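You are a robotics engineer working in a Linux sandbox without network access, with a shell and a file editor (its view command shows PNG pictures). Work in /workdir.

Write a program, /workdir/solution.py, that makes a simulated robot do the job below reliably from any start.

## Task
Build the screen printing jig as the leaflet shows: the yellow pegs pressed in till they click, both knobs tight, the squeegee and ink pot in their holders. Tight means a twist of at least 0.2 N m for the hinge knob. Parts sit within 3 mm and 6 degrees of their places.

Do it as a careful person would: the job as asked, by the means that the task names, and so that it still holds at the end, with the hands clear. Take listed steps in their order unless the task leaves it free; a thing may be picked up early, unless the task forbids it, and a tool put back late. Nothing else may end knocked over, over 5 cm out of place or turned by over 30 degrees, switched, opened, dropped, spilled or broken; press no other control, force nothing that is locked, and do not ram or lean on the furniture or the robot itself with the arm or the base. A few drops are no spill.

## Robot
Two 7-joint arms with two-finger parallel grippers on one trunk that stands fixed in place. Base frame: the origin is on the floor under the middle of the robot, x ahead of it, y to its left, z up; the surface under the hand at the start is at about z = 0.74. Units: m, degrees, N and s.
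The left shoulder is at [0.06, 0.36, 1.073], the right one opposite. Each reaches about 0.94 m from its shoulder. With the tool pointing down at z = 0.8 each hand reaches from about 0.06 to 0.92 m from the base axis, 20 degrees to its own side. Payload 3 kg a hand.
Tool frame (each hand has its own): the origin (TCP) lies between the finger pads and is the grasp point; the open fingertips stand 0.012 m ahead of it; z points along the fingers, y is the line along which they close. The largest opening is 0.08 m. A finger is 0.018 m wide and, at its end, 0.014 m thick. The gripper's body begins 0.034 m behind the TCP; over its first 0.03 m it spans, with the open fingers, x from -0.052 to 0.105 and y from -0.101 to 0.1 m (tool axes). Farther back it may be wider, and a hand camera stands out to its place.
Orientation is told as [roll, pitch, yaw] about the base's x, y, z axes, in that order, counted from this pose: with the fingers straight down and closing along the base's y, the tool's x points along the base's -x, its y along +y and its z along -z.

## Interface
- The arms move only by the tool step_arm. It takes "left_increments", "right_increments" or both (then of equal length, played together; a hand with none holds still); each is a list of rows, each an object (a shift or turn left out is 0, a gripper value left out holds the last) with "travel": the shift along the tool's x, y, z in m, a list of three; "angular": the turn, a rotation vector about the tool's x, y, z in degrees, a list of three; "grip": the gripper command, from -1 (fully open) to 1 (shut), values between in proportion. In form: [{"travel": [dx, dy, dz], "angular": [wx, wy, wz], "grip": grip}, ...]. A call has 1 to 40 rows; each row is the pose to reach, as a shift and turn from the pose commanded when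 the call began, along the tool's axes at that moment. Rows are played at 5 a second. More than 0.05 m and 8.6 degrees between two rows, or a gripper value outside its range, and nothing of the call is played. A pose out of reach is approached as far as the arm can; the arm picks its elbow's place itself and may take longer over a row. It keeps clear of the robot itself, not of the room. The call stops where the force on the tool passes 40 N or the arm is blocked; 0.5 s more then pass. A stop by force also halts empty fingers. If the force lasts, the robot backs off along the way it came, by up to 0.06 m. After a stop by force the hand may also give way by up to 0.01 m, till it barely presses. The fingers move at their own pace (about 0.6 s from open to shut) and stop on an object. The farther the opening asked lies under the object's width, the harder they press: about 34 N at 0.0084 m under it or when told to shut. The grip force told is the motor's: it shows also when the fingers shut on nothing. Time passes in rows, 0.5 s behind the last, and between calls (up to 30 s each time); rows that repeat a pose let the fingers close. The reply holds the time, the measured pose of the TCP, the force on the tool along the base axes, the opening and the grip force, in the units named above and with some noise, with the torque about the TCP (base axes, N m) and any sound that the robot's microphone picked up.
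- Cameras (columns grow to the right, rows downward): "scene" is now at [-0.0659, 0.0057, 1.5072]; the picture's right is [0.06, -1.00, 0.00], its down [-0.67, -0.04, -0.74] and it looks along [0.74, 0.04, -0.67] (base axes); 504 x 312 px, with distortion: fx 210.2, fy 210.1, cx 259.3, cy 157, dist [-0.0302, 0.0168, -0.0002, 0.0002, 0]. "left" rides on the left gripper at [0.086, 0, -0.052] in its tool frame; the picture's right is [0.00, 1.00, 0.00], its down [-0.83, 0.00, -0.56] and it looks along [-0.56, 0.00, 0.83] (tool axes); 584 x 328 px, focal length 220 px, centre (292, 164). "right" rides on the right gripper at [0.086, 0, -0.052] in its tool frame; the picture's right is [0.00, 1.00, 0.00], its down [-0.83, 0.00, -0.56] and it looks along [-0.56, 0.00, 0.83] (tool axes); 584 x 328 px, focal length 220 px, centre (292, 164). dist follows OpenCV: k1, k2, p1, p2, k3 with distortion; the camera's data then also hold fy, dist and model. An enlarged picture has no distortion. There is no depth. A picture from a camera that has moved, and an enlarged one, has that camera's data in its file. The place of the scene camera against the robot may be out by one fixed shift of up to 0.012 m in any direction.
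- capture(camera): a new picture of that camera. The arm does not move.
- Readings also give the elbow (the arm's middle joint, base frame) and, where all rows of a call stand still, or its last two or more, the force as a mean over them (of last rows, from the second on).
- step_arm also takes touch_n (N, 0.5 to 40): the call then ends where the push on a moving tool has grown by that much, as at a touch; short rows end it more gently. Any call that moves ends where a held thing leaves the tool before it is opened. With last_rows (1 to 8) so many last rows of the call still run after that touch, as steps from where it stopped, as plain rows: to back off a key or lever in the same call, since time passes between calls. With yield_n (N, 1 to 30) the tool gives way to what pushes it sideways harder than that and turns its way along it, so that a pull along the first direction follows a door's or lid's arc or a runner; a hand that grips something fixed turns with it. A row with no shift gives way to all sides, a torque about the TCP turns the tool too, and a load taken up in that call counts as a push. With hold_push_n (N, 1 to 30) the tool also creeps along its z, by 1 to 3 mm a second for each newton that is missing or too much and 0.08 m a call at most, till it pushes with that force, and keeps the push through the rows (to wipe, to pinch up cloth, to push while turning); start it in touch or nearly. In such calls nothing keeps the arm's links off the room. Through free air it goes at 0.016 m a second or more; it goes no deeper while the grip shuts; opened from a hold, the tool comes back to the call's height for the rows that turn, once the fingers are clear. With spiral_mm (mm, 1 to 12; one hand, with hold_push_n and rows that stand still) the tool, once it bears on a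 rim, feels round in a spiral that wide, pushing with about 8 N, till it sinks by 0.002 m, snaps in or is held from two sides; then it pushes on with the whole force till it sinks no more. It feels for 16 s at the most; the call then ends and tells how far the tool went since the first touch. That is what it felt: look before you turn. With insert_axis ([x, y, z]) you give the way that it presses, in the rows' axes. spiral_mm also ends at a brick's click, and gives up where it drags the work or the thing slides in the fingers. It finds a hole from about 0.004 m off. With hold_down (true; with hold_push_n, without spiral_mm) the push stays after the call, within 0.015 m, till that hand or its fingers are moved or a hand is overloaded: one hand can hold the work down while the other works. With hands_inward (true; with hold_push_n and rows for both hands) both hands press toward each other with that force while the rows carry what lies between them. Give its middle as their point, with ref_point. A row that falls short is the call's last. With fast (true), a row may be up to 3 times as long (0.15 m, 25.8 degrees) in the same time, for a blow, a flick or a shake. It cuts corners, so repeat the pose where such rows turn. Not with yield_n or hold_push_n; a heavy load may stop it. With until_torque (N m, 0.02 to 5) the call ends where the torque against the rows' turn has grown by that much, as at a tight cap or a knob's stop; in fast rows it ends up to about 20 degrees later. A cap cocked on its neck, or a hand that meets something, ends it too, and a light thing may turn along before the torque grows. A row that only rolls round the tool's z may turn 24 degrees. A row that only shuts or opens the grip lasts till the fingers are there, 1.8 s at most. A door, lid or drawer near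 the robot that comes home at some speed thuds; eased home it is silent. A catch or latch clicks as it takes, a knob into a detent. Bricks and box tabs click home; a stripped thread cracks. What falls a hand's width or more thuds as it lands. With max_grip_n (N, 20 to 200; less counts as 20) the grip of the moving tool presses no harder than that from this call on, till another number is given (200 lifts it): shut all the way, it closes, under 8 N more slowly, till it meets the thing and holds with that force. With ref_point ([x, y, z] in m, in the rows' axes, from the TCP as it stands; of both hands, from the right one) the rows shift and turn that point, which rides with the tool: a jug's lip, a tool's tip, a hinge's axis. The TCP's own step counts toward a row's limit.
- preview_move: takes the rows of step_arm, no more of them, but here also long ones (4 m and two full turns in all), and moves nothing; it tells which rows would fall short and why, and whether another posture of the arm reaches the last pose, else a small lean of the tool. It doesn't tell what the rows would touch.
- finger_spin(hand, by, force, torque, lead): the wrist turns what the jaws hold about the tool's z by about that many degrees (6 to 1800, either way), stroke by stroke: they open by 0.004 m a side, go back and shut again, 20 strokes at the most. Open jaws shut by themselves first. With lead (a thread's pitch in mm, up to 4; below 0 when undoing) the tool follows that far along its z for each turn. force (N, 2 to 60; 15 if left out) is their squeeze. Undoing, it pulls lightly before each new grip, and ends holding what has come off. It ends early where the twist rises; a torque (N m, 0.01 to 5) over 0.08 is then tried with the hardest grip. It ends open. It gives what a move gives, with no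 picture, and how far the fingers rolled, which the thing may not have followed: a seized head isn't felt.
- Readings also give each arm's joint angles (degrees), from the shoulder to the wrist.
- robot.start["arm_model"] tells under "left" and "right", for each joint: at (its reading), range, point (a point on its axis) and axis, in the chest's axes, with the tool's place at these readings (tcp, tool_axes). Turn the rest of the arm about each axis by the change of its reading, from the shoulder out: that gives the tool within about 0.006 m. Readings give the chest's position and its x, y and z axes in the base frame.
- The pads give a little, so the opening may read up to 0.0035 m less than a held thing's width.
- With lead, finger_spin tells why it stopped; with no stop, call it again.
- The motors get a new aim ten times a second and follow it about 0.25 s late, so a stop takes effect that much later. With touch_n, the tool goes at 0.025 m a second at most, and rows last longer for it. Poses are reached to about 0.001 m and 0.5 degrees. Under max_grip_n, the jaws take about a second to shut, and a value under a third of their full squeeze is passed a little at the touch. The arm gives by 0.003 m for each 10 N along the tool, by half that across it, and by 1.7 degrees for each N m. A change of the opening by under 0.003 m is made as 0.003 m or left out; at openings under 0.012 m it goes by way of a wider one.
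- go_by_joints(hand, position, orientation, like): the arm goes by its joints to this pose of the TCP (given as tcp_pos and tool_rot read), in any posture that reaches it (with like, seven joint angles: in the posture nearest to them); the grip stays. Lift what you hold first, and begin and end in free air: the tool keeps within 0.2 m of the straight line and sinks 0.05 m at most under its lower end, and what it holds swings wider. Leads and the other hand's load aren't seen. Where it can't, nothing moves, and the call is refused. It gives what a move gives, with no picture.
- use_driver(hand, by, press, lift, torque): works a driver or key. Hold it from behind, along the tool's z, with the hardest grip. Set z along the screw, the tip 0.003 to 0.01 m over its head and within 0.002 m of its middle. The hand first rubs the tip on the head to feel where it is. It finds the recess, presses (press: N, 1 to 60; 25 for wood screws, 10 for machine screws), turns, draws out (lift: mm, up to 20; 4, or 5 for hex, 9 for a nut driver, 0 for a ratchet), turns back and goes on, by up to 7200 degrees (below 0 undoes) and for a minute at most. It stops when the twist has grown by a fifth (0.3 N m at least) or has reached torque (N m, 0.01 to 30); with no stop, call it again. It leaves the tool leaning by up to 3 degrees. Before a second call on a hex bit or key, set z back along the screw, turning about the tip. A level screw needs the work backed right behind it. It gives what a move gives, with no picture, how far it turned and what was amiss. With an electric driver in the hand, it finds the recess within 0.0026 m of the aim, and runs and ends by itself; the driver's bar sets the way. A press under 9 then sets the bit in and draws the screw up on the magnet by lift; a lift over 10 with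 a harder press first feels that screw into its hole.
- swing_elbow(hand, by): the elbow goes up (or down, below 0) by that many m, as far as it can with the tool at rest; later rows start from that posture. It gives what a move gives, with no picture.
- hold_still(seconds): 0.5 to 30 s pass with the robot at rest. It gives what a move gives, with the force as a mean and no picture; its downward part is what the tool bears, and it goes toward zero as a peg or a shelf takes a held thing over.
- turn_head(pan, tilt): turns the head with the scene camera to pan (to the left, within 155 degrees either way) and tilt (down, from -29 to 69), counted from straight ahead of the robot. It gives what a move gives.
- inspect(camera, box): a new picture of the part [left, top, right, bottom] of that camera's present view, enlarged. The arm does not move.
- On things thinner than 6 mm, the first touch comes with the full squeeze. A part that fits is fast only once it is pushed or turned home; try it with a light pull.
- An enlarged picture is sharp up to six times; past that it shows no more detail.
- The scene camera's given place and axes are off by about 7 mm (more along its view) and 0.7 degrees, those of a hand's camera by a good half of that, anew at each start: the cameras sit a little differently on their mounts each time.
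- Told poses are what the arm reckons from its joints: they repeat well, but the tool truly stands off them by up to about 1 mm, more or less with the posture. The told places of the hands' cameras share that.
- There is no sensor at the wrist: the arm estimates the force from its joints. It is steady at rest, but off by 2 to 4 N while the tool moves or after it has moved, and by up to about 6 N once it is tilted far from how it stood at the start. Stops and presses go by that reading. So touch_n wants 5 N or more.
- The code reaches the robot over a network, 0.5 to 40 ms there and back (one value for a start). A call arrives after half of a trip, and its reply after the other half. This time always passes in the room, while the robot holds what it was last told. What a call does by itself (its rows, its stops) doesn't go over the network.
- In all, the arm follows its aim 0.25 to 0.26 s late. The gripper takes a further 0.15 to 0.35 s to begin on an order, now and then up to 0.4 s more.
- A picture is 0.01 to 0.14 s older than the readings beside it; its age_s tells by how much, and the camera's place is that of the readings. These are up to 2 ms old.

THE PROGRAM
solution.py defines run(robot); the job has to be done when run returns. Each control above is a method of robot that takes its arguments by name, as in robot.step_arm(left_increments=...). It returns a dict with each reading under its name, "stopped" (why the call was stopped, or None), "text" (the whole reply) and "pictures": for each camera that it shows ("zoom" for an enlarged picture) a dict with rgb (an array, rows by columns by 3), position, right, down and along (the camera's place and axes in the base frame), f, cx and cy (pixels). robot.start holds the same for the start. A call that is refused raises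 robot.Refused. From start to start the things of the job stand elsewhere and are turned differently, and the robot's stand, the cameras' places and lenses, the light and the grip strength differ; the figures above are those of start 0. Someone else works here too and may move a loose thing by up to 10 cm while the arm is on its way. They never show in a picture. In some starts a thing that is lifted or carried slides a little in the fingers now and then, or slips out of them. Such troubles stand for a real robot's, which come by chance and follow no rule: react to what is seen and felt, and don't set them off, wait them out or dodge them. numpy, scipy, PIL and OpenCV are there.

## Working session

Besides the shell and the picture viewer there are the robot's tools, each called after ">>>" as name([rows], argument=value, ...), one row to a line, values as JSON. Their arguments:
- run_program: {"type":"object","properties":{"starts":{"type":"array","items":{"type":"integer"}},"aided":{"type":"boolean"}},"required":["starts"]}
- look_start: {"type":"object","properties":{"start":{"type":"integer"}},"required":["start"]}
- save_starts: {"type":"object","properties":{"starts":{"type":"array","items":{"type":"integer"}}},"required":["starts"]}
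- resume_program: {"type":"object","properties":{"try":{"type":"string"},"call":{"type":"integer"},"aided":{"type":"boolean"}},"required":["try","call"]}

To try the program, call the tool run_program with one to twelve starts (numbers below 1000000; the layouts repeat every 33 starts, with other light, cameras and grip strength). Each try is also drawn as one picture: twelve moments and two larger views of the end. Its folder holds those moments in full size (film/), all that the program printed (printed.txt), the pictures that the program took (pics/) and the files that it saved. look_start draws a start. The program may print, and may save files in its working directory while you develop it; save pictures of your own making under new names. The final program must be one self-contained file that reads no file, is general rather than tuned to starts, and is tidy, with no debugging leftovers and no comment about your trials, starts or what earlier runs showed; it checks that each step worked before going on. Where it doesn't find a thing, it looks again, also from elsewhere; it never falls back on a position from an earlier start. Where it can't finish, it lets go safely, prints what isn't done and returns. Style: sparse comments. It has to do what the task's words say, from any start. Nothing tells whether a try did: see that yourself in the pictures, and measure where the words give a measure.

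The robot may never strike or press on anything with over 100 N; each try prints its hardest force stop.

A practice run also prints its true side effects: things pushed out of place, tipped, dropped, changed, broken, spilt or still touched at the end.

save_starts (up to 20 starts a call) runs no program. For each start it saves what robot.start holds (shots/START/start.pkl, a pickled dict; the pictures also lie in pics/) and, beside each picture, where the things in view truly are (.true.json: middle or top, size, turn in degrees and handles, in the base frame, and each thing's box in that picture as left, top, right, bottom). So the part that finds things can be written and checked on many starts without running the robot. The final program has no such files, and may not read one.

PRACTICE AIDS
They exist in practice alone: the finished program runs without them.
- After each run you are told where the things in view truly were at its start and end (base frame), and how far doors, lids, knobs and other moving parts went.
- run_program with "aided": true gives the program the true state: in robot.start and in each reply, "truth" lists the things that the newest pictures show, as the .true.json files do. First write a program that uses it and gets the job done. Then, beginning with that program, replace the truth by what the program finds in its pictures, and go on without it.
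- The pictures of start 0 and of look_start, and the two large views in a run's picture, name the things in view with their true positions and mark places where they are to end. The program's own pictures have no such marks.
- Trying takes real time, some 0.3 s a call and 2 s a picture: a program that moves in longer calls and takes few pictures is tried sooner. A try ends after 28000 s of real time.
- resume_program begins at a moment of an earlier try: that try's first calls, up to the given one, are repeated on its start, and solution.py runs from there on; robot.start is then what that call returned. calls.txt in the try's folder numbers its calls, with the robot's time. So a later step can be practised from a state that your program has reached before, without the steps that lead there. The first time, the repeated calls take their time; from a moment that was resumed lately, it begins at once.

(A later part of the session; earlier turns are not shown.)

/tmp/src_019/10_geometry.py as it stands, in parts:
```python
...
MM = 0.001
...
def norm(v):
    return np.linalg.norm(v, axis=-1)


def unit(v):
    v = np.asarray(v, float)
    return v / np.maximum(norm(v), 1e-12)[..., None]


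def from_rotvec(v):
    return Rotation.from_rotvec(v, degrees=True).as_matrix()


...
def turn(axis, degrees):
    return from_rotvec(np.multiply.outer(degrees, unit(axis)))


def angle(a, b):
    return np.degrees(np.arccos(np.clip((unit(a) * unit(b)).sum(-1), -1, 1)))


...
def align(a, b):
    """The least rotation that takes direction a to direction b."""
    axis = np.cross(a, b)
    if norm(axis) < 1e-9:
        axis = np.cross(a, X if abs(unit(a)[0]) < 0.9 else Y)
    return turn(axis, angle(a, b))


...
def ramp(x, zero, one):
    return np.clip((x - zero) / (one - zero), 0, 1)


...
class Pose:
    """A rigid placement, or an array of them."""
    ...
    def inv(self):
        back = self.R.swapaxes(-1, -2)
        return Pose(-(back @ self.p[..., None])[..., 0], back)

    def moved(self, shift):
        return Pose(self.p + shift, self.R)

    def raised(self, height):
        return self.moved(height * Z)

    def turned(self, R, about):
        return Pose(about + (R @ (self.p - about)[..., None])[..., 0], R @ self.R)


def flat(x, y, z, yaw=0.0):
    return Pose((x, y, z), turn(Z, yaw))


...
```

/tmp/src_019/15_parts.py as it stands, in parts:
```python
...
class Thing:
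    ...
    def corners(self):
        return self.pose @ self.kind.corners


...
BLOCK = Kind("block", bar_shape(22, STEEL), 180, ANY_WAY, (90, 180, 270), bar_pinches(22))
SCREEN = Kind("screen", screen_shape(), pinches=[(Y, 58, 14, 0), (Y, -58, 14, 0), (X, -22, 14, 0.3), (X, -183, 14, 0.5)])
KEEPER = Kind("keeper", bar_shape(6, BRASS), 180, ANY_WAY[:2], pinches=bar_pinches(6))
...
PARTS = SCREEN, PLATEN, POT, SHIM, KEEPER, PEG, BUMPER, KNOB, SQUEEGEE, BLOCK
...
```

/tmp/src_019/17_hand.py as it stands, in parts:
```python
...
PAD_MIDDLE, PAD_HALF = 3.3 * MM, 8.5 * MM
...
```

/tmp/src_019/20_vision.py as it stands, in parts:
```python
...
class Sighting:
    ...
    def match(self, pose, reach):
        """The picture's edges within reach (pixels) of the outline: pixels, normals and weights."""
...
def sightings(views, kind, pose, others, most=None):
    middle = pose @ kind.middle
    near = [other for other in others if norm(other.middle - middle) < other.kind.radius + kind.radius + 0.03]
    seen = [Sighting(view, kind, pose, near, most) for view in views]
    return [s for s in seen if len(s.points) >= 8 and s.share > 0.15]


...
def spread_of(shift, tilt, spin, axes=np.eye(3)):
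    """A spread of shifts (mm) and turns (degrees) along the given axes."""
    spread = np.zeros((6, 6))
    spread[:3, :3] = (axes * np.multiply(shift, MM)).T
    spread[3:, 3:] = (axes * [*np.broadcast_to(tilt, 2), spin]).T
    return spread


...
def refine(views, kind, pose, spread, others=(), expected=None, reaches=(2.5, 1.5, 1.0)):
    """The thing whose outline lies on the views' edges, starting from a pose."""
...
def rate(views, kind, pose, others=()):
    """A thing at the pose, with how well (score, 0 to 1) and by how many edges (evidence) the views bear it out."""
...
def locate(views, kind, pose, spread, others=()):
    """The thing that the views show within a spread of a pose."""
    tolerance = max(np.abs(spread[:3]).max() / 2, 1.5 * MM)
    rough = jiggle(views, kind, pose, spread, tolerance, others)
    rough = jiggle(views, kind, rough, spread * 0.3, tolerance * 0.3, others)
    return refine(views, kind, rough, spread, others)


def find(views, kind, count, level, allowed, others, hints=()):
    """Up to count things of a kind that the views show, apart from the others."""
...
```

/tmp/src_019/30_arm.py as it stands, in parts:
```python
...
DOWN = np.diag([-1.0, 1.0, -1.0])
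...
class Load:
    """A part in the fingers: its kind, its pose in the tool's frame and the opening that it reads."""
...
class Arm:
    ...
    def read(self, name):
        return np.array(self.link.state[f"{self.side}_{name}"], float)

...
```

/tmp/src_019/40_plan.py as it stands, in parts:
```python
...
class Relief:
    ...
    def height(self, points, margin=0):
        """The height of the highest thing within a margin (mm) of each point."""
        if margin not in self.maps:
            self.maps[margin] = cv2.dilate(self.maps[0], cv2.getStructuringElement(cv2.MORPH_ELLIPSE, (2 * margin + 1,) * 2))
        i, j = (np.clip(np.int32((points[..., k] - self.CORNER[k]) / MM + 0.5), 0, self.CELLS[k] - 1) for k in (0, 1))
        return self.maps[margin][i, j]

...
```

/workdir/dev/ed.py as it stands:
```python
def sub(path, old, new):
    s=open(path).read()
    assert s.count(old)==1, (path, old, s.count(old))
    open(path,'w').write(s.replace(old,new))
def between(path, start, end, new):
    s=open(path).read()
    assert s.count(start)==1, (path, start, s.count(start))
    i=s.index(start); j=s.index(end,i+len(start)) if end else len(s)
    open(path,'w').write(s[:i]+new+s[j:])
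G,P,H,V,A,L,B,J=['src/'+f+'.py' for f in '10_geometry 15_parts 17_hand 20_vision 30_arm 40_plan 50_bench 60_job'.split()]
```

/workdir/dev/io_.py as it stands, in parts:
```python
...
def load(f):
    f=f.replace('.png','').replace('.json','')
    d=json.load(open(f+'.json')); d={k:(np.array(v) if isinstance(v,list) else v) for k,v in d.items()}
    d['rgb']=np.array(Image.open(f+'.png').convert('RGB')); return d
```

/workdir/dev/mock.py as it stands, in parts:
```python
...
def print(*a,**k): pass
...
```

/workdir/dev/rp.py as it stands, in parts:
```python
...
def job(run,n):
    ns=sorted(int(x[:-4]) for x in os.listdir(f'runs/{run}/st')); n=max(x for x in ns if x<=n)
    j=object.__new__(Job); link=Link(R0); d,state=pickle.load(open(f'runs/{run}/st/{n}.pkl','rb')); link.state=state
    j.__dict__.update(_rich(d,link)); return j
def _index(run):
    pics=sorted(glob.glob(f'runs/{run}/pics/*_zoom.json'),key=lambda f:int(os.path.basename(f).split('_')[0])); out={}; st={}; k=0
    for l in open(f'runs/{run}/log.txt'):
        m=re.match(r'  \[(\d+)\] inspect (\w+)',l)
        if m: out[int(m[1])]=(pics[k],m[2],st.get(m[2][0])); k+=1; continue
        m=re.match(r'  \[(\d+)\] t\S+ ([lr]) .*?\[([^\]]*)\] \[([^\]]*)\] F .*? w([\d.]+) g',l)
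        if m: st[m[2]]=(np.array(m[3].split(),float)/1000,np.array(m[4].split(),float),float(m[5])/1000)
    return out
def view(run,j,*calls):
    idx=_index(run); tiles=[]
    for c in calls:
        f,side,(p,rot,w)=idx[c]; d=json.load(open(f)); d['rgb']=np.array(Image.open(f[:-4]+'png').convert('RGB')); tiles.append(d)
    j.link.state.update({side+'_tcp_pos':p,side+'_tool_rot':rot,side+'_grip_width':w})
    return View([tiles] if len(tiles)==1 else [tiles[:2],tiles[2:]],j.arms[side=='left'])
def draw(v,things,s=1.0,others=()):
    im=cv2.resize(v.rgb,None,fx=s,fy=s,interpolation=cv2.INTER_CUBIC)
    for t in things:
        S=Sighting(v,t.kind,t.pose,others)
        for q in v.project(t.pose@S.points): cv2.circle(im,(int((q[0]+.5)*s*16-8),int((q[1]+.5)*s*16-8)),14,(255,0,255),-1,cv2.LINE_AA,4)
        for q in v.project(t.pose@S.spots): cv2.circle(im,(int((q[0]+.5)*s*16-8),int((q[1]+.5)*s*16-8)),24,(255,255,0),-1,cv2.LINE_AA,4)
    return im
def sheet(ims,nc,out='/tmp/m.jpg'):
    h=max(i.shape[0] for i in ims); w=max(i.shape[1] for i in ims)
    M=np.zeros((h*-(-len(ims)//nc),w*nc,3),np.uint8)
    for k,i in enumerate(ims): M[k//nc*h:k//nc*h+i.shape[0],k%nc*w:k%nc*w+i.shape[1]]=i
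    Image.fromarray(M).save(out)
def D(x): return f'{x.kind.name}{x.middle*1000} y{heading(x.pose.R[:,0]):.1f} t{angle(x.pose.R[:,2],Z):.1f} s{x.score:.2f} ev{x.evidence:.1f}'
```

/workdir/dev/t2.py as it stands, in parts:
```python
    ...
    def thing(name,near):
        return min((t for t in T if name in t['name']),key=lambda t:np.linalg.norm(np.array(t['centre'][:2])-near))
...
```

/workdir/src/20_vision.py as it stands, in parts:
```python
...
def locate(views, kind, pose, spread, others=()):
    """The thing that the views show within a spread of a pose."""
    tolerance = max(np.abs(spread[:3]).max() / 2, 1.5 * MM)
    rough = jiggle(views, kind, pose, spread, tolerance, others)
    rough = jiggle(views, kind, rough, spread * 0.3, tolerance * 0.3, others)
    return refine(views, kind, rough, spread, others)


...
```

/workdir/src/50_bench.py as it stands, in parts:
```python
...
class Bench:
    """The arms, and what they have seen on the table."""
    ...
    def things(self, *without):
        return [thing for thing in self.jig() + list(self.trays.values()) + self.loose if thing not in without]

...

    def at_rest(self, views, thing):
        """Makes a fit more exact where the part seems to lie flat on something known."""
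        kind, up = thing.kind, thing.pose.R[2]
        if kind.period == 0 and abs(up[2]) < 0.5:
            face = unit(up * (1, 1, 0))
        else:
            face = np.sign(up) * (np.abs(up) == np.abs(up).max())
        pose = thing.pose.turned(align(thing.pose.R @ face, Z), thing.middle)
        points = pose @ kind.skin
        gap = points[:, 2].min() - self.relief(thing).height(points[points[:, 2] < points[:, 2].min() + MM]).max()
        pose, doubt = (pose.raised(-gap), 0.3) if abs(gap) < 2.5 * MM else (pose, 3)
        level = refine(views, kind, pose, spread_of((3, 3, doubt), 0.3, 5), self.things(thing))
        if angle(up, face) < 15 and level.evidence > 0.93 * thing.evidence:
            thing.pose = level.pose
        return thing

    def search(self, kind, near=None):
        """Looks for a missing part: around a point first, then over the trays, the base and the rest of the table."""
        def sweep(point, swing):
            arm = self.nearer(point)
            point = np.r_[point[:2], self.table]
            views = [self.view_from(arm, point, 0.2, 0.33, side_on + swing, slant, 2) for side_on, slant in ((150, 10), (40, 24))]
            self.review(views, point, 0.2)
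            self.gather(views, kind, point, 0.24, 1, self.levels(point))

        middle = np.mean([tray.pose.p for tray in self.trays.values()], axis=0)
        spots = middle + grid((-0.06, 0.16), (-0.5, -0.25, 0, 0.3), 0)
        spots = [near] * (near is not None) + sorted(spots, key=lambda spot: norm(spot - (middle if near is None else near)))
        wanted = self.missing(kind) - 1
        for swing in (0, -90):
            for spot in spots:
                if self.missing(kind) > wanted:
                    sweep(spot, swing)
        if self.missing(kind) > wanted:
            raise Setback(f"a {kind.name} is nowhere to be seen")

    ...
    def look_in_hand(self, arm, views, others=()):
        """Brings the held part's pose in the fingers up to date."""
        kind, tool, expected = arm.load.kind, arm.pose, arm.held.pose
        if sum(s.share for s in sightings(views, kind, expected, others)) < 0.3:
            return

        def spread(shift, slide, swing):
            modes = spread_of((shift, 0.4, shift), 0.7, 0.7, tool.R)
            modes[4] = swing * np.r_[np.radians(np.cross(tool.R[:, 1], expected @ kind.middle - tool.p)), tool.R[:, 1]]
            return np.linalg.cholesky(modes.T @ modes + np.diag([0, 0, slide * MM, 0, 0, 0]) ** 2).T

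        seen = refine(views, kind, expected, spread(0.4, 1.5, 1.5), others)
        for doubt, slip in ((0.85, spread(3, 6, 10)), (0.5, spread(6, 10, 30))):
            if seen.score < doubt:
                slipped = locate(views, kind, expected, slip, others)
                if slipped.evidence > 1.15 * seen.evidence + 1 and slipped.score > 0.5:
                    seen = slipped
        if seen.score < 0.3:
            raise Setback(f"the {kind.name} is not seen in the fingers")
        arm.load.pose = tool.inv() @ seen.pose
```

```bash
cd /workdir; grep -aE '^(29[0-9]|30[0-9]|310) ' runs/017_start8/ev.txt | cut -c1-150; grep -aE '^(49[0-9]|50[0-9]) ' runs/019_start49/ev.txt | cut -c1-150; cat > /tmp/t3.py <<'E'
exec(open('dev/rp.py').read())
def toolat(run,c,side):
    for l in open(f'runs/{run}/log.txt'):
        m=re.match(r'  \[(\d+)\] t\S+ ([lr]) .*?\[([^\]]*)\] \[([^\]]*)\] F',l)
        if m and int(m[1])==c: return Pose(np.array(m[3].split(),float)/1000,Rotation.from_euler('xyz',np.array(m[4].split(),float),degrees=True).as_matrix()@DOWN)
ims=[]
for run,n,g,kind,mid,yaw in (('020_start34',408,404,BLOCK,(637.5,-315.6,759.3),98.9),('020_start35',398,393,KEEPER,(636.8,297.9,750.8),89.2)):
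    j=job(run,n); v=view(run,j,n); arm=v.arm
    pose=flat(*(np.array(mid)/1000-turn(Z,yaw)@kind.middle),yaw)
    tool=pose.inv()@toolat(run,g,arm.side); closing=Y if kind is BLOCK else X
    closing=closing*np.sign(closing@tool.R[:,1])
    tool=Pose(tool.p-closing*(closing@tool.p),align(tool.R[:,1],closing)@tool.R); print('tcp',tool.p*1000,tool.R[:,2])
    e=arm.pose@tool.inv()
    print(run,D(rate([v],kind,e)),[round(s.share,2) for s in sightings([v],kind,e,())])
    for dz in (-3,-2,-1,0,1,2,3):
        r=refine([v],kind,e.raised(dz*MM),spread_of((.4,.4,1.5),1,1)); print('  ',dz,D(r),(r.pose.inv()@arm.pose).p*1000)
    ims.append(draw(v,[Thing(kind,e)],1.0))
sheet(ims,2)
E
python3 /tmp/t3.py
```

```text
293 t529  = follow_base base[671.0 -101.3 773.5] y-0.0 t0.0 s0.73 e[-0.0 -0.3 1.5] 
293 t529 SNAP work_on platen mem314
297 t536 = examine platen[867.0 -442.8 755.2] y152.0 t2.3 s0.79 e[0.0 0.2 0.2] 
297 t536 > pick  platen[867.0 -442.8 755.2] y152.0 t2.3 s0.79 e[0.0 0.2 0.2] R seat c0.9 w56 tilt15 at[-8 0 19] z[0.3 0.0 -1.0]
302 t545  = grip w55.2 platen[867.2 -442.8 755.2] y-28.0 t0.6 s0.84 e[0.2 0.2 0.2] 
307 t551  = look_in_hand platen[635.4 -102.1 759.3] y0.6 t34.0 s0.84 e[-11.6 -0.1 -24.7] in [19.8 0.0 43.2][-0.5 -130.8 0.4] 
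307 t551  = follow_base base[670.3 -100.1 773.5] y-0.9 t0.0 s0.47 e[-0.7 0.9 1.5] 
310 t555  = look_in_hand platen[648.3 -99.9 790.8] y-1.0 t1.4 s0.57 e[4.3 0.1 -24.2] in [17.6 0.0 42.5][-0.4 -132.2 -0.2] 
310 t555  = follow_base base[670.3 -100.1 773.5] y-0.9 t0.0 s0.00 e[-0.7 0.9 1.5] 
310 t555 = line_up [628.2 -99.5 797.1] yaw-1 tilt48 
494 t866 = examine screen[892.2 225.9 755.5] y1.4 t0.1 s0.68 
494 t866 > pick  screen[892.2 225.9 755.5] y1.4 t0.1 s0.68 L seat c1.6 w14 tilt0 at[-183 0 16] z[0.0 -0.0 -1.0]
500 t879  = grip w13.7 screen[892.2 226.2 755.5] y1.5 t0.3 s0.79 
506 t887  = look_in_hand screen[667.1 -101.5 797.5] y0.2 t4.9 s0.55 in [0.3 182.9 30.2][-124.0 -124.3 2.5] 
506 t887  = follow_base base[682.9 -101.2 773.2] y0.2 t0.0 s0.00 
506 t887 = line_up [574.0 -100.4 795.1] yaw-90 tilt5 
508 t893 = insert True off[0.1 -0.2 -0.6] 
tcp [ 1.21  0.   21.7 ] [ 0.03 -0.   -1.  ]
020_start34 block[ 742.6  -136.01  834.24] y0.5 t1.6 s0.22 ev-12.2 [np.float64(0.89)]
   -3 block[ 742.4  -136.06  831.85] y0.2 t2.2 s0.16 ev-18.2 [ 1.19  0.08 24.11]
   -2 block[ 742.34 -136.28  832.06] y-0.8 t2.1 s0.16 ev-17.6 [ 1.28  0.37 23.9 ]
   -1 block[ 742.48 -135.9   835.34] y0.5 t3.2 s0.53 ev18.0 [ 1.08 -0.15 20.64]
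   0 block[ 742.54 -135.98  836.3 ] y0.1 t1.3 s0.94 ev57.2 [ 1.37 -0.08 19.63]
   1 block[ 742.52 -135.97  836.54] y0.3 t1.3 s0.95 ev58.5 [ 1.42 -0.13 19.38]
   2 block[ 742.51 -135.96  836.66] y0.3 t1.2 s0.96 ev59.9 [ 1.44 -0.13 19.27]
   3 block[ 742.51 -135.96  836.77] y0.3 t1.2 s0.95 ev59.1 [ 1.45 -0.12 19.15]
tcp [ 0.  -0.3 14.8] [-0.   -0.01 -1.  ]
020_start35 keeper[763.9   87.46 823.8 ] y-0.4 t0.3 s0.82 ev41.6 [np.float64(0.86)]
   -3 keeper[764.1   87.82 819.61] y-0.7 t1.4 s0.37 ev1.4 [-0.24 -1.11 18.97]
   -2 keeper[764.    87.45 823.69] y-0.9 t0.2 s0.82 ev41.6 [-0.12 -0.32 14.91]
   -1 keeper[763.99  87.47 823.83] y-0.9 t0.2 s0.83 ev42.3 [-0.12 -0.34 14.77]
   0 keeper[764.    87.49 823.97] y-0.8 t0.3 s0.83 ev42.3 [-0.11 -0.34 14.63]
   1 keeper[763.99  87.51 824.13] y-0.8 t0.4 s0.81 ev41.2 [-0.11 -0.35 14.47]
   2 keeper[763.99  87.54 824.28] y-0.7 t0.4 s0.81 ev41.0 [-0.11 -0.36 14.33]
   3 keeper[763.99  87.55 824.4 ] y-0.8 t0.5 s0.82 ev41.4 [-0.11 -0.37 14.2 ]
```

View /tmp/m.jpg

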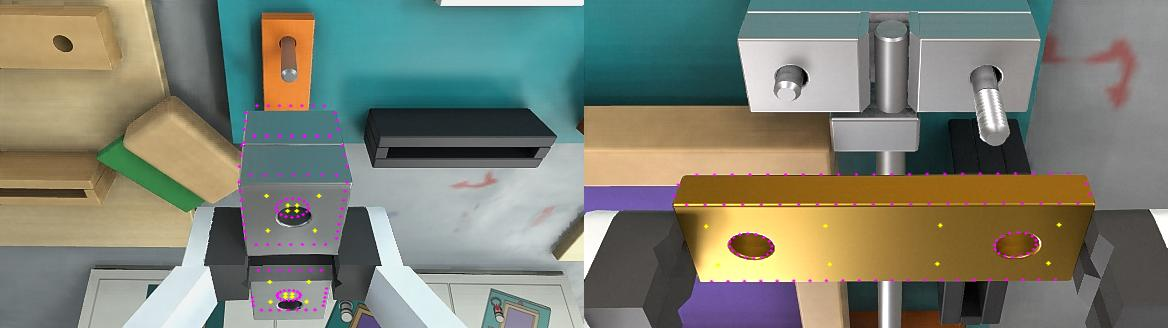

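```bash
cd /workdir; cp -r src /tmp/src_020; python3 - <<'E'
exec(open('dev/ed.py').read())
sub(B,'''        seen = refine(views, kind, expected, spread(0.4, 1.5, 1.5), others)
        for doubt, slip in ((0.85, spread(3, 6, 10)), (0.5, spread(6, 10, 30))):
            if seen.score < doubt:
                slipped = locate(views, kind, expected, slip, others)
                if slipped.evidence > 1.15 * seen.evidence + 1 and slipped.score > 0.5:
                    seen = slipped
''','''        def between_pads(pose):
            return (np.abs((tool.inv() @ pose @ kind.skin)[:, ::2] - (0, PAD_MIDDLE)) < PAD_HALF).all(1).any()

        seen = refine(views, kind, expected, spread(0.4, 1.5, 1.5), others)
        for doubt, slip in ((0.85, spread(2.5, 4, 2)), (0.75, spread(3, 6, 10)), (0.5, spread(6, 10, 30))):
            if seen.score < doubt:
                slipped = locate(views, kind, expected, slip, others)
                if slipped.evidence > 1.15 * seen.evidence + 1 and slipped.score > 0.5 and between_pads(slipped.pose):
                    seen = slipped
''')
E
cat > dev/b_hand.py <<'E'
"""Benchmark of look_in_hand on logged views, with the expectation disturbed."""
exec(open('dev/rp.py').read())
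new=Bench.look_in_hand
src=open('/tmp/src_020/50_bench.py').read(); g=dict(globals()); exec(src,g); old=g['Bench'].look_in_hand
K={k.name:k for k in PARTS}; rng=np.random.default_rng(int(sys.argv[1])); res=[]; t0=time.time()
for d in sys.argv[2:]:
    run=d[5:]; L=open(d+'/ev.txt',errors='ignore').read().splitlines(); idx=_index(run)
    for i,l in enumerate(L):
        m=re.search(r'^(\d+) .*look_in_hand ([a-z ]+)\[.* s([\d.]+).* in \[([^\]]*)\]\[([^\]]*)\]',l)
        if not m or 'follow_base' not in L[i+1] or 'line_up' not in L[i+2] or 'insert True' not in ' '.join(L[i:i+6]) or rng.random()>0.5: continue
        if not any('sits True' in x for x in L[i:i+9]): continue
        n=int(m[1]); j=job(run,n); v=view(run,j,n-1); arm=v.arm; kind=K[m[2]]
        ref=Pose(np.array(m[4].split(),float)/1000,from_rotvec(np.array(m[5].split(),float)))
        for name,sh,sw in (('none',0.3,0.5),('shift',3,1.5),('swing',1.5,10)):
            if kind is SCREEN: sw/=3
            e=Pose(rng.normal(0,sh,3)*(1,0,1)*MM,turn(Y,rng.normal(0,sw)))@ref; out=[]
            for f in (old,new):
                arm.load=Load(kind,e,arm.width)
                try:
                    f(j,arm,[v]); pts=kind.corners if kind.period else np.outer((0,kind.corners[:,2].max()),Z)
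                    out.append(norm(arm.load.pose@pts-ref@pts).max()/MM)
                except Setback: out.append(-1)
            res.append((name,kind.name,*out))
            if max(out)>3 and abs(out[0]-out[1])>1: print(run,n,kind.name,name,np.round(out,1),flush=True)
for name in ('none','shift','swing'):
    a=np.array([r[2:] for r in res if r[0]==name]); print(name,len(a),'lost',(a<0).sum(0),'>2',(a>2).sum(0),'>4',(a>4).sum(0),'>10',(a>10).sum(0))
print(time.time()-t0)
E
(timeout 560 python3 dev/b_hand.py 1 runs/020_start* > /tmp/b1.txt 2>&1 &) ; timeout 560 python3 dev/b_hand.py 2 runs/019_start* > /tmp/b2.txt 2>&1; sleep 10; cat /tmp/b1.txt /tmp/b2.txt
```

```text
020_start34 251 bumper shift [9.1 1.2]
020_start34 251 bumper swing [8.9 1.5]
020_start34 486 screen swing [8.5 0.4]
020_start34 689 squeegee shift [3.7 1.2]
020_start35 131 peg swing [-1.   3.5]
020_start35 178 peg swing [3.3 5.6]
020_start35 207 bumper swing [2.1 3.4]
020_start35 314 block shift [18.2  0.9]
020_start35 338 block shift [24.   0.5]
020_start36 424 block shift [4.  0.6]
020_start36 518 keeper shift [5.4 0.5]
020_start36 643 squeegee swing [18.2 21.4]
020_start37 142 peg shift [8.3 3.1]
020_start37 233 bumper shift [6.8 1.3]
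020_start37 431 screen shift [ 4.4 11.5]
020_start37 677 squeegee swing [0.7 3.3]
020_start40 170 peg swing [-1.  8.]
020_start40 268 bumper shift [9.7 2. ]
020_start40 268 bumper swing [9.9 1.9]
020_start40 372 shim swing [-1.   3.8]
020_start40 420 block shift [19.3  0.3]
020_start40 446 screen shift [3.7 7.5]
020_start40 470 keeper shift [42.   0.7]
020_start40 470 keeper swing [41.1  2. ]
020_start43 365 shim shift [5.4 3.6]
020_start43 440 screen swing [3.1 0.3]
020_start44 308 shim shift [-1.   3.5]
020_start44 406 screen shift [6.1 1.2]
020_start44 451 keeper swing [31.2 -1. ]
none 69 lost [0 0] >2 [0 0] >4 [0 0] >10 [0 0]
shift 69 lost [7 0] >2 [33 24] >4 [18  7] >10 [4 1]
swing 69 lost [4 1] >2 [36 33] >4 [15 12] >10 [6 4]
15.473629474639893
019_start33 230 peg shift [3.7 2.4]
019_start33 361 block shift [6.1 0.8]
019_start38 99 peg swing [3.8 1.2]
019_start38 364 platen swing [0.2 3.1]
019_start42 172 peg shift [3.8 1.9]
019_start42 234 peg shift [15.   1.3]
019_start47 226 bumper shift [3.5 1.4]
019_start47 259 platen shift [3.5 0.7]
019_start47 314 shim shift [-1.   3.5]
019_start47 537 ink pot shift [5.6 2.5]
019_start48 416 block shift [21.6  0.5]
019_start48 416 block swing [10.1 12.2]
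019_start48 510 keeper swing [4.1 1.3]
019_start49 316 peg shift [8.3 1.5]
019_start49 480 block shift [21.5  0.4]
019_start49 530 keeper shift [7.  0.5]
019_start49 530 keeper swing [5.6 0.5]
019_start50 365 shim shift [-1.   3.6]
019_start50 390 block swing [4.  5.9]
019_start50 413 block swing [4.  0.5]
019_start50 541 knob shift [16.8  0.7]
019_start50 541 knob swing [11.8  1.2]
none 50 lost [0 0] >2 [0 0] >4 [0 0] >10 [0 0]
shift 50 lost [5 1] >2 [22 13] >4 [10  1] >10 [4 0]
swing 50 lost [4 4] >2 [20 14] >4 [10  8] >10 [2 1]
11.269567251205444
```

```bash
cd /workdir; python3 - <<'E'
s=open('dev/b_hand.py').read()
s=s.replace("(('none',0.3,0.5),('shift',3,1.5),('swing',1.5,10))","(('none',0.3,0.5),('shift',2,1.5),('swing',1,6),('slide',0.3,0.5))")
s=s.replace("@ref; out=[]","@ref; out=[]\n            if name=='slide': e=e.moved(arm.pose.R[2]*(1,0,1)*rng.uniform(1,7)*MM)")
s=s.replace("for name in ('none','shift','swing'):","for name in ('none','shift','swing','slide'):").replace(" or rng.random()>0.5","")
s=s.replace("if max(out)>3 and abs(out[0]-out[1])>1: print","if (out[1]>3 or out[1]<0) and name in('slide','shift'): print")
open('dev/b_hand.py','w').write(s)
E
(timeout 500 python3 dev/b_hand.py 1 runs/020_start* > /tmp/b1.txt 2>&1 &) ; timeout 500 python3 dev/b_hand.py 2 runs/019_start* > /tmp/b2.txt 2>&1; sleep 12; cat /tmp/b1.txt /tmp/b2.txt
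```

```text
020_start34 486 screen slide [3.8 3.8]
020_start34 616 knob slide [-1 -1]
020_start34 689 squeegee slide [4. 4.]
020_start35 314 block shift [3.5 3.5]
020_start35 375 screen shift [3.1 3.1]
020_start35 375 screen slide [7. 7.]
020_start35 620 squeegee slide [12.8 12.8]
020_start36 110 peg slide [4.2 3.3]
020_start36 185 peg slide [4.4 4.1]
020_start36 280 bumper shift [3.6 3.6]
020_start36 357 shim shift [3. 3.]
020_start36 357 shim slide [4.2 4.3]
020_start36 398 shim shift [4.1 4.1]
020_start36 398 shim slide [4.1 4.1]
020_start36 472 screen shift [5.3 5.3]
020_start36 607 ink pot shift [3.4 3.4]
020_start36 643 squeegee shift [21.2 13. ]
020_start36 643 squeegee slide [21.6 21.6]
020_start37 269 platen slide [7.3 7.3]
020_start37 314 shim shift [-1.   4.5]
020_start37 314 shim slide [-1.   4.5]
020_start37 339 shim slide [5.2 5.2]
020_start37 431 screen slide [7.3 7.3]
020_start40 306 platen shift [3.1 3.1]
020_start40 306 platen slide [46.6 -1. ]
020_start40 372 shim shift [5.3 5.3]
020_start40 398 block slide [12.1 15.2]
020_start40 531 knob shift [3.4 3.2]
020_start43 343 shim slide [3.7 3.7]
020_start43 365 shim shift [3.7 3.7]
020_start43 440 screen shift [3.9 3.9]
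020_start43 464 keeper slide [3.8 3.9]
020_start43 485 keeper shift [4.  3.9]
020_start43 542 knob slide [-1.   3.1]
020_start44 252 bumper shift [3.  3.1]
020_start44 308 shim slide [3.9 3.9]
020_start44 430 keeper shift [3.3 3.2]
020_start44 430 keeper slide [3.2 3.2]
020_start44 580 squeegee slide [3.7 3.7]
none 112 lost [0 0] >2 [0 0] >4 [0 0] >10 [0 0]
shift 112 lost [3 0] >2 [39 33] >4 [10  5] >10 [3 1]
swing 112 lost [2 1] >2 [31 24] >4 [8 7] >10 [4 2]
slide 112 lost [19  2] >2 [47 30] >4 [31 11] >10 [13  3]
27.620107412338257
019_start33 101 peg shift [3.7 3.7]
019_start33 167 peg slide [-1.   3.4]
019_start33 230 peg slide [5.1 3.4]
019_start33 426 screen slide [3.3 8.4]
019_start33 472 keeper slide [5.1 5.1]
019_start38 389 shim shift [-1.   3.9]
019_start38 389 shim slide [-1.   4.1]
019_start38 411 shim slide [-1.   3.5]
019_start38 562 keeper shift [3.1 3.1]
019_start38 676 squeegee slide [5.6 5.6]
019_start42 339 shim slide [5.6 5.6]
019_start42 362 shim slide [4.3 4.3]
019_start42 436 screen slide [6.1 6.1]
019_start42 461 keeper shift [31.4 -1. ]
019_start47 142 peg slide [0.4 3.1]
019_start47 195 peg shift [3.5 3.5]
019_start47 314 shim shift [3.9 3.9]
019_start47 314 shim slide [3.4 3.4]
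019_start48 307 bumper shift [3.3 3.3]
019_start48 390 shim shift [3.8 4. ]
019_start48 390 shim slide [4.2 4.2]
019_start48 510 keeper shift [5.2 5.2]
019_start48 510 keeper slide [4.  4.1]
019_start48 630 ink pot shift [3. 3.]
019_start48 651 squeegee slide [3.7 4.7]
019_start49 218 peg shift [3.2 3.2]
019_start49 409 shim shift [3.5 3.5]
019_start49 409 shim slide [3.6 3.7]
019_start49 551 keeper slide [5.  4.7]
019_start49 576 knob slide [-1 -1]
019_start49 642 ink pot slide [-1 -1]
019_start50 339 shim slide [-1 -1]
019_start50 365 shim shift [3.3 3.3]
019_start50 365 shim slide [-1.   4.1]
none 111 lost [0 0] >2 [1 0] >4 [1 0] >10 [1 0]
shift 111 lost [5 1] >2 [38 25] >4 [12  1] >10 [6 0]
swing 111 lost [2 1] >2 [36 27] >4 [18 13] >10 [5 3]
slide 111 lost [12  3] >2 [48 28] >4 [34 12] >10 [14  0]
28.806522607803345
```

```bash
cd /workdir; python3 - <<'E'
exec(open('dev/ed.py').read())
sub(V,"    return refine(views, kind, rough, spread, others)\n","    return refine(views, kind, rough, spread, others, pose)\n")
E
for sp in "2.5, 4, 2" "1.2, 4, 1.5" "0.8, 5, 1.5"; do sed -i -E "s/\(\(0.85, spread\([^)]*\)\)/((0.85, spread($sp))/" src/50_bench.py; echo "== $sp"; (timeout 500 python3 dev/b_hand.py 1 runs/020_start* > /tmp/b1.txt 2>&1 &) ; timeout 500 python3 dev/b_hand.py 2 runs/019_start* > /tmp/b2.txt 2>&1; sleep 3; grep -h lost /tmp/b1.txt /tmp/b2.txt; done
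```

```text
== 2.5, 4, 2
none 112 lost [0 0] >2 [1 1] >4 [1 1] >10 [1 1]
shift 112 lost [3 0] >2 [36 29] >4 [7 4] >10 [3 0]
swing 112 lost [2 1] >2 [28 26] >4 [7 6] >10 [4 3]
slide 112 lost [20  3] >2 [37 16] >4 [22 10] >10 [10  2]
none 111 lost [0 0] >2 [1 0] >4 [1 0] >10 [1 0]
shift 111 lost [4 1] >2 [38 25] >4 [12  2] >10 [6 0]
swing 111 lost [2 1] >2 [34 24] >4 [15 10] >10 [4 4]
slide 111 lost [12  1] >2 [36 20] >4 [25  9] >10 [11  0]
== 1.2, 4, 1.5
none 112 lost [0 0] >2 [1 1] >4 [1 1] >10 [1 1]
shift 112 lost [3 0] >2 [36 30] >4 [7 5] >10 [3 0]
swing 112 lost [2 1] >2 [28 25] >4 [7 7] >10 [4 3]
slide 112 lost [20  1] >2 [37 10] >4 [22  6] >10 [10  0]
none 111 lost [0 0] >2 [1 0] >4 [1 0] >10 [1 0]
shift 111 lost [4 1] >2 [38 30] >4 [12  4] >10 [6 0]
swing 111 lost [2 2] >2 [34 26] >4 [15 12] >10 [4 3]
slide 111 lost [12  0] >2 [36 14] >4 [25  5] >10 [11  0]
== 0.8, 5, 1.5
none 112 lost [0 0] >2 [1 1] >4 [1 1] >10 [1 1]
shift 112 lost [3 0] >2 [36 32] >4 [7 4] >10 [3 0]
swing 112 lost [2 1] >2 [28 26] >4 [7 8] >10 [4 4]
slide 112 lost [20  1] >2 [37 11] >4 [22  6] >10 [10  0]
none 111 lost [0 0] >2 [1 0] >4 [1 0] >10 [1 0]
shift 111 lost [4 1] >2 [38 31] >4 [12  4] >10 [6 1]
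swing 111 lost [2 2] >2 [34 24] >4 [15 12] >10 [4 3]
slide 111 lost [12  0] >2 [36 14] >4 [25  6] >10 [11  0]
```

```bash
cd /workdir; sed -i -E "s/\(\(0.85, spread\([^)]*\)\)/((0.85, spread(1.5, 4, 1.5))/" src/50_bench.py; sed -i "s/if (out\[1\]>3 or out\[1\]<0) and name in('slide','shift'): print/if (out[1]>(2 if name=='none' else 7) or out[1]<0): print/" dev/b_hand.py; (timeout 500 python3 dev/b_hand.py 1 runs/020_start* runs/018_start1[456] > /tmp/b1.txt 2>&1 &) ; timeout 500 python3 dev/b_hand.py 2 runs/019_start* runs/018_start1[789] runs/018_start41 > /tmp/b2.txt 2>&1; sleep 3; cat /tmp/b1.txt /tmp/b2.txt
```

```text
020_start34 689 squeegee none [31. 31.]
020_start34 689 squeegee slide [7.4 7.4]
020_start36 643 squeegee swing [20.   9.6]
020_start37 269 platen swing [1.5 7.2]
020_start37 269 platen slide [0.2 7.2]
020_start37 431 screen shift [1.6 8.2]
020_start37 431 screen slide [7.3 7.3]
020_start40 306 platen swing [-1 -1]
020_start40 398 block swing [10.8 10.8]
020_start40 398 block slide [12. 12.]
018_start14 366 block swing [20.3 20.3]
018_start16 329 platen swing [-1 -1]
018_start16 440 block slide [14. 14.]
none 159 lost [0 0] >2 [1 1] >4 [1 1] >10 [1 1]
shift 159 lost [4 0] >2 [53 38] >4 [12  6] >10 [5 0]
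swing 159 lost [3 2] >2 [41 34] >4 [11  9] >10 [6 2]
slide 159 lost [26  0] >2 [53 21] >4 [29  9] >10 [12  2]
39.235207080841064
019_start33 400 block swing [17.7 17.7]
019_start38 411 shim swing [ 8.  11.3]
019_start42 461 keeper shift [28.7 -1. ]
019_start47 259 platen swing [10.3 10.3]
019_start47 314 shim swing [-1 -1]
019_start47 372 block swing [21.7 21.7]
019_start49 384 platen swing [-1 -1]
019_start49 431 shim swing [9.8 9.8]
019_start49 576 knob slide [-1 -1]
018_start18 320 platen swing [-1 -1]
018_start18 320 platen slide [-1 -1]
018_start19 394 shim swing [-1 -1]
018_start19 471 screen shift [7.1 7.1]
018_start41 161 peg slide [-1 -1]
018_start41 431 screen none [0.4 3.5]
018_start41 431 screen swing [ 4.9 10.4]
none 174 lost [0 0] >2 [1 1] >4 [1 0] >10 [1 0]
shift 174 lost [9 1] >2 [53 37] >4 [17  5] >10 [8 0]
swing 174 lost [4 4] >2 [59 44] >4 [24 20] >10 [5 5]
slide 174 lost [21  3] >2 [55 22] >4 [29  7] >10 [12  0]
44.75001549720764
```

```bash
cd /workdir; grep -aE '^(68[0-9]|69[0-9]) ' runs/020_start34/ev.txt | cut -c1-150; cat > /tmp/t4.py <<'E'
exec(open('dev/rp.py').read())
K={k.name:k for k in PARTS}; ims=[]
_loc=locate
for run,n in (('020_start34',689),('018_start41',431)):
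    l=[x for x in open(f'runs/{run}/ev.txt',errors='ignore') if x.startswith(f'{n} ') and 'look_in_hand' in x][0]
    m=re.search(r'^(\d+) .*look_in_hand ([a-z ]+)\[.* s([\d.]+).* in \[([^\]]*)\]\[([^\]]*)\]',l)
    j=job(run,n); v=view(run,j,n-1); arm=v.arm; kind=K[m[2]]
    ref=Pose(np.array(m[4].split(),float)/1000,from_rotvec(np.array(m[5].split(),float)))
    def locate(*a):
        t=_loc(*a); print('    locate',D(t)); return t
    print(run,D(rate([v],kind,arm.pose@ref)))
    rng=np.random.default_rng(0); worst=(0,None)
    for k in range(5):
        arm.load=Load(kind,Pose(rng.normal(0,.3,3)*(1,0,1)*MM,turn(Y,rng.normal(0,.5)))@ref,arm.width); j.look_in_hand(arm,[v]); e=norm(arm.load.pose@kind.corners-ref@kind.corners).max()/MM; print('  err',round(e,1))
        if e>worst[0]: worst=(e,arm.held)
    ims+=[draw(v,[Thing(kind,arm.pose@ref)],0.9),draw(v,[worst[1]],0.9)]
sheet(ims,2)
E
python3 /tmp/t4.py
```

```text
680 t1800  = grip w17.9 squeegee[688.3 16.8 857.8] y-35.4 t74.5 s0.15 
689 t1814  = look_in_hand squeegee[774.2 -49.0 823.4] y-88.3 t0.3 s0.92 in [1.9 0.4 44.5][-0.6 -157.5 0.3] 
689 t1814  = follow_base base[667.5 -51.1 773.4] y0.4 t0.0 s0.72 
689 t1814 = line_up [772.2 -35.2 799.2] yaw-90 tilt23 
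693 t1826 = insert True off[-0.0 -0.1 0.6] 
697 t1829  = follow_base base[667.5 -51.1 773.4] y0.4 t0.0 s0.00 
697 t1829 = sits True squeegee[772.8 -50.8 785.3] y-90.2 t0.5 s0.91 
697 t1829 SNAP put_base_back  mem316
697 t1829 > put_base_back  
697 t1829  > push  R [530.3 -52.6 757.9] yaw1 tilt0 [75 1 0] 0.080 35
020_start34 squeegee[774.25 -48.99 823.38] y-88.3 t0.3 s0.92 ev43.7
    locate squeegee[774.4  -49.42 825.77] y-88.5 t0.2 s0.42 ev5.5
  err 1.4
    locate squeegee[774.39 -49.48 825.5 ] y-88.5 t0.4 s0.40 ev3.6
    locate squeegee[774.2  -42.46 812.75] y-88.4 t25.1 s0.74 ev29.2
  err 1.5
    locate squeegee[774.4  -49.45 825.81] y-88.5 t0.2 s0.42 ev5.7
  err 1.4
    locate squeegee[774.41 -49.63 826.07] y-88.4 t1.0 s0.42 ev5.5
  err 1.4
    locate squeegee[774.4  -49.43 825.49] y-88.5 t0.4 s0.40 ev3.7
    locate squeegee[774.52 -41.07 812.88] y-86.4 t24.9 s0.68 ev37.8
  err 32.0
018_start41 screen[ 667.66 -103.78  806.35] y0.1 t1.1 s0.76 ev33.0
    locate screen[ 667.71 -104.04  804.77] y0.0 t1.1 s0.80 ev46.4
  err 3.3
    locate screen[ 667.72 -104.01  804.81] y0.1 t1.1 s0.80 ev46.0
  err 3.3
    locate screen[ 667.72 -104.02  804.81] y0.1 t1.1 s0.80 ev45.8
  err 3.5
    locate screen[ 667.72 -104.1   804.8 ] y0.0 t1.1 s0.80 ev45.9
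  err 3.6
    locate screen[ 667.68 -104.29  801.78] y0.1 t2.4 s0.69 ev38.7
  err 3.3
```

View /tmp/m.jpg

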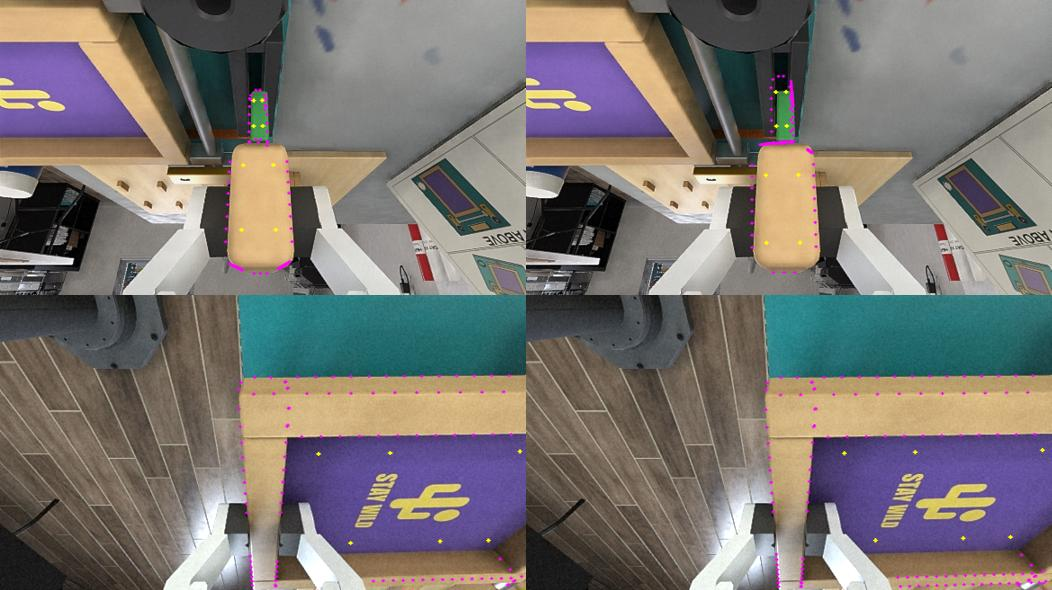

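```bash
cd /workdir; python3 - <<'E'
exec(open('dev/ed.py').read())
sub(B,'''                if slipped.evidence > 1.15 * seen.evidence + 1 and slipped.score > 0.5 and between_pads(slipped.pose):
                    seen = slipped
''','''                better = slipped.evidence > 1.15 * seen.evidence + 1 and slipped.score > max(seen.score + 0.05, 0.5)
                if better and between_pads(slipped.pose):
                    seen = slipped
''')
between(B,'    def at_rest(self, views, thing):','    def search(self, kind, near=None):','''    def at_rest(self, views, thing):
        """Makes a fit more exact where the part seems to lie flat on something known."""
        def gaps(pose):
            points = pose @ kind.skin
            return points[:, 2].min() - relief.height(points[points[:, 2] < points[:, 2].min() + MM])

        kind, up, relief = thing.kind, thing.pose.R[2], self.relief(thing)
        if kind.period == 0 and abs(up[2]) < 0.5:
            face = unit(up * (1, 1, 0))
        else:
            face = np.sign(up) * (np.abs(up) == np.abs(up).max())
        top = thing.pose @ (kind.middle + face * np.ptp(kind.corners @ face) / 2)
        pose = thing.pose.turned(align(thing.pose.R @ face, Z), top)
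        gap = gaps(pose).min()
        pose, doubt = (pose.raised(-gap), 0.3) if abs(gap) < 2.5 * MM else (pose, 3)
        level = refine(views, kind, pose, spread_of((3, 3, doubt), 0.3, 5), self.things(thing))
        sunk = ramp(np.median(gaps(thing.pose)), -MM, -3 * MM)
        if angle(up, face) < 25 and level.evidence > (0.93 - 0.25 * sunk) * thing.evidence:
            thing.pose, thing.score = level.pose, min(thing.score, level.score)
        return thing

''')
E
(timeout 500 python3 dev/b_hand.py 1 runs/020_start* runs/018_start1[456] > /tmp/b1.txt 2>&1 &) ; timeout 500 python3 dev/b_hand.py 2 runs/019_start* runs/018_start1[789] runs/018_start41 > /tmp/b2.txt 2>&1; sleep 3; grep -h 'lost\|none' /tmp/b1.txt /tmp/b2.txt; sed -n '/def at_rest/,/def search/p' src/50_bench.py | tail -5
cat > dev/b_rest.py <<'E'
"""at_rest, old and new, on the logged close looks."""
exec(open('dev/rp.py').read())
new=Bench.at_rest
g=dict(globals()); exec(open('/tmp/src_020/50_bench.py').read(),g); old=g['Bench'].at_rest
K={k.name:k for k in PARTS}; N=0
for d in sys.argv[1:]:
    run=d[5:]; L=open(d+'/ev.txt',errors='ignore').read().splitlines(); idx=_index(run)
    for i,l in enumerate(L):
        m=re.search(r'^(\d+) .*= examine ([a-z ]+)\[([^\]]*)\]',l)
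        if not m or 'SNAP' not in L[i-1]: continue
        n,n0=int(m[1]),int(L[i-1].split()[0]); j=job(run,n0); kind=K[m[2]]; p=np.array(m[3].split(),float)/1000
        vs=[view(run,j,c) for c in sorted(idx) if n0<c<=n]
        th=min((t for t in j.loose if t.kind is kind),key=lambda t:norm(t.middle-p))
        f=find(vs,kind,1,th.corners[:,2].min(),lambda q:norm((q-th.middle)[:,:2])<0.05,j.things(th),[th.pose])
        if not f: continue
        j.loose.remove(th); out=[]; N+=1
        for fn in (old,new):
            t=Thing(kind,f[0].pose,f[0].score,f[0].evidence); j.loose.append(t); out.append(fn(j,vs,t)); j.loose.remove(t)
        pts=kind.corners if kind.period else np.outer((0,kind.corners[:,2].max()),Z)
        if norm(out[0].pose@pts-out[1].pose@pts).max()>0.8*MM: print(run,n,'\n  fit',D(f[0]),'\n  old',D(out[0]),'\n  new',D(out[1]),flush=True)
print(N)
E
(timeout 450 python3 dev/b_rest.py runs/020_start* runs/018_start1[456] > /tmp/b1.txt 2>&1 &) ; timeout 450 python3 dev/b_rest.py runs/019_start* runs/018_start1[789] runs/018_start41 > /tmp/b2.txt 2>&1; sleep 3; cat /tmp/b1.txt /tmp/b2.txt
```

```text
020_start34 689 squeegee none [31. 31.]
none 159 lost [0 0] >2 [1 1] >4 [1 1] >10 [1 1]
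shift 159 lost [4 0] >2 [53 38] >4 [12  6] >10 [5 0]
swing 159 lost [3 2] >2 [41 34] >4 [11  9] >10 [6 2]
slide 159 lost [26  0] >2 [53 21] >4 [29  9] >10 [12  2]
none 174 lost [0 0] >2 [1 0] >4 [1 0] >10 [1 0]
shift 174 lost [9 1] >2 [53 37] >4 [17  5] >10 [8 0]
swing 174 lost [4 4] >2 [59 44] >4 [24 19] >10 [5 4]
slide 174 lost [21  3] >2 [55 22] >4 [29  7] >10 [12  0]
        if angle(up, face) < 25 and level.evidence > (0.93 - 0.25 * sunk) * thing.evidence:
            thing.pose, thing.score = level.pose, min(thing.score, level.score)
        return thing

    def search(self, kind, near=None):
020_start34 399 
  fit block[ 641.03 -314.57  757.24] y99.3 t15.4 s0.67 ev90.4 
  old block[ 641.03 -314.57  757.24] y99.3 t15.4 s0.67 ev90.4 
  new block[ 637.69 -315.56  758.81] y98.9 t0.2 s0.67 ev90.4
020_start37 354 
  fit block[733.02 237.38 756.85] y87.9 t16.9 s0.67 ev99.6 
  old block[733.02 237.38 756.85] y87.9 t16.9 s0.67 ev99.6 
  new block[729.15 237.25 759.09] y87.4 t0.2 s0.63 ev99.6
020_start43 428 
  fit screen[815.95 242.46 755.58] y3.7 t0.2 s0.78 ev214.4 
  old screen[815.95 242.46 755.58] y3.7 t0.2 s0.78 ev214.4 
  new screen[815.88 242.47 756.42] y3.7 t0.1 s0.72 ev214.4
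018_start14 356 
  fit block[ 626.85 -397.49  758.94] y0.1 t0.6 s0.69 ev87.4 
  old block[ 626.85 -397.49  758.94] y0.1 t0.6 s0.69 ev87.4 
  new block[ 626.59 -397.33  760.01] y0.0 t0.1 s0.63 ev87.4
190
019_start42 424 
  fit screen[800.95 195.24 755.64] y-0.2 t0.2 s0.73 ev192.9 
  old screen[800.95 195.24 755.64] y-0.2 t0.2 s0.73 ev192.9 
  new screen[800.87 195.26 756.44] y-0.2 t0.2 s0.67 ev192.9
019_start42 495 
  fit knob[695.21  71.38 756.67] y-10.7 t0.6 s0.84 ev64.8 
  old knob[695.21  71.38 756.67] y-10.7 t0.6 s0.84 ev64.8 
  new knob[694.85  71.59 758.12] y-9.8 t0.0 s0.79 ev64.8
019_start47 457 
  fit knob[697.68 200.31 757.12] y13.2 t2.9 s0.84 ev65.3 
  old knob[697.68 200.31 757.12] y13.2 t2.9 s0.84 ev65.3 
  new knob[697.07 200.24 758.62] y15.3 t0.2 s0.79 ev65.3
019_start48 585 
  fit knob[ 657.31 -124.09  756.26] y56.9 t1.1 s0.82 ev62.3 
  old knob[ 657.31 -124.09  756.26] y56.9 t1.1 s0.82 ev62.3 
  new knob[ 656.93 -124.1   757.86] y53.8 t0.1 s0.77 ev62.3
018_start18 445 
  fit screen[859.62 242.67 755.73] y-0.2 t0.1 s0.79 ev213.4 
  old screen[859.62 242.67 755.73] y-0.2 t0.1 s0.79 ev213.4 
  new screen[859.53 242.7  756.58] y-0.2 t0.2 s0.71 ev213.4
018_start19 408 
  fit block[629.89 198.01 759.31] y144.6 t7.5 s0.71 ev95.8 
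  old block[629.89 198.01 759.31] y144.6 t7.5 s0.71 ev95.8 
  new block[630.42 198.93 759.63] y144.8 t0.3 s0.65 ev95.8
018_start19 529 
  fit knob[774.41 110.09 756.66] y-3.0 t2.0 s0.82 ev62.4 
  old knob[774.41 110.09 756.66] y-3.0 t2.0 s0.82 ev62.4 
  new knob[773.88 110.32 758.  ] y-3.4 t0.1 s0.77 ev62.4
018_start19 563 
  fit knob[ 620.79 -207.67  756.23] y8.8 t2.1 s0.84 ev65.8 
  old knob[ 620.79 -207.67  756.23] y8.8 t2.1 s0.84 ev65.8 
  new knob[ 620.18 -207.92  757.95] y10.2 t0.2 s0.80 ev65.8
207
```

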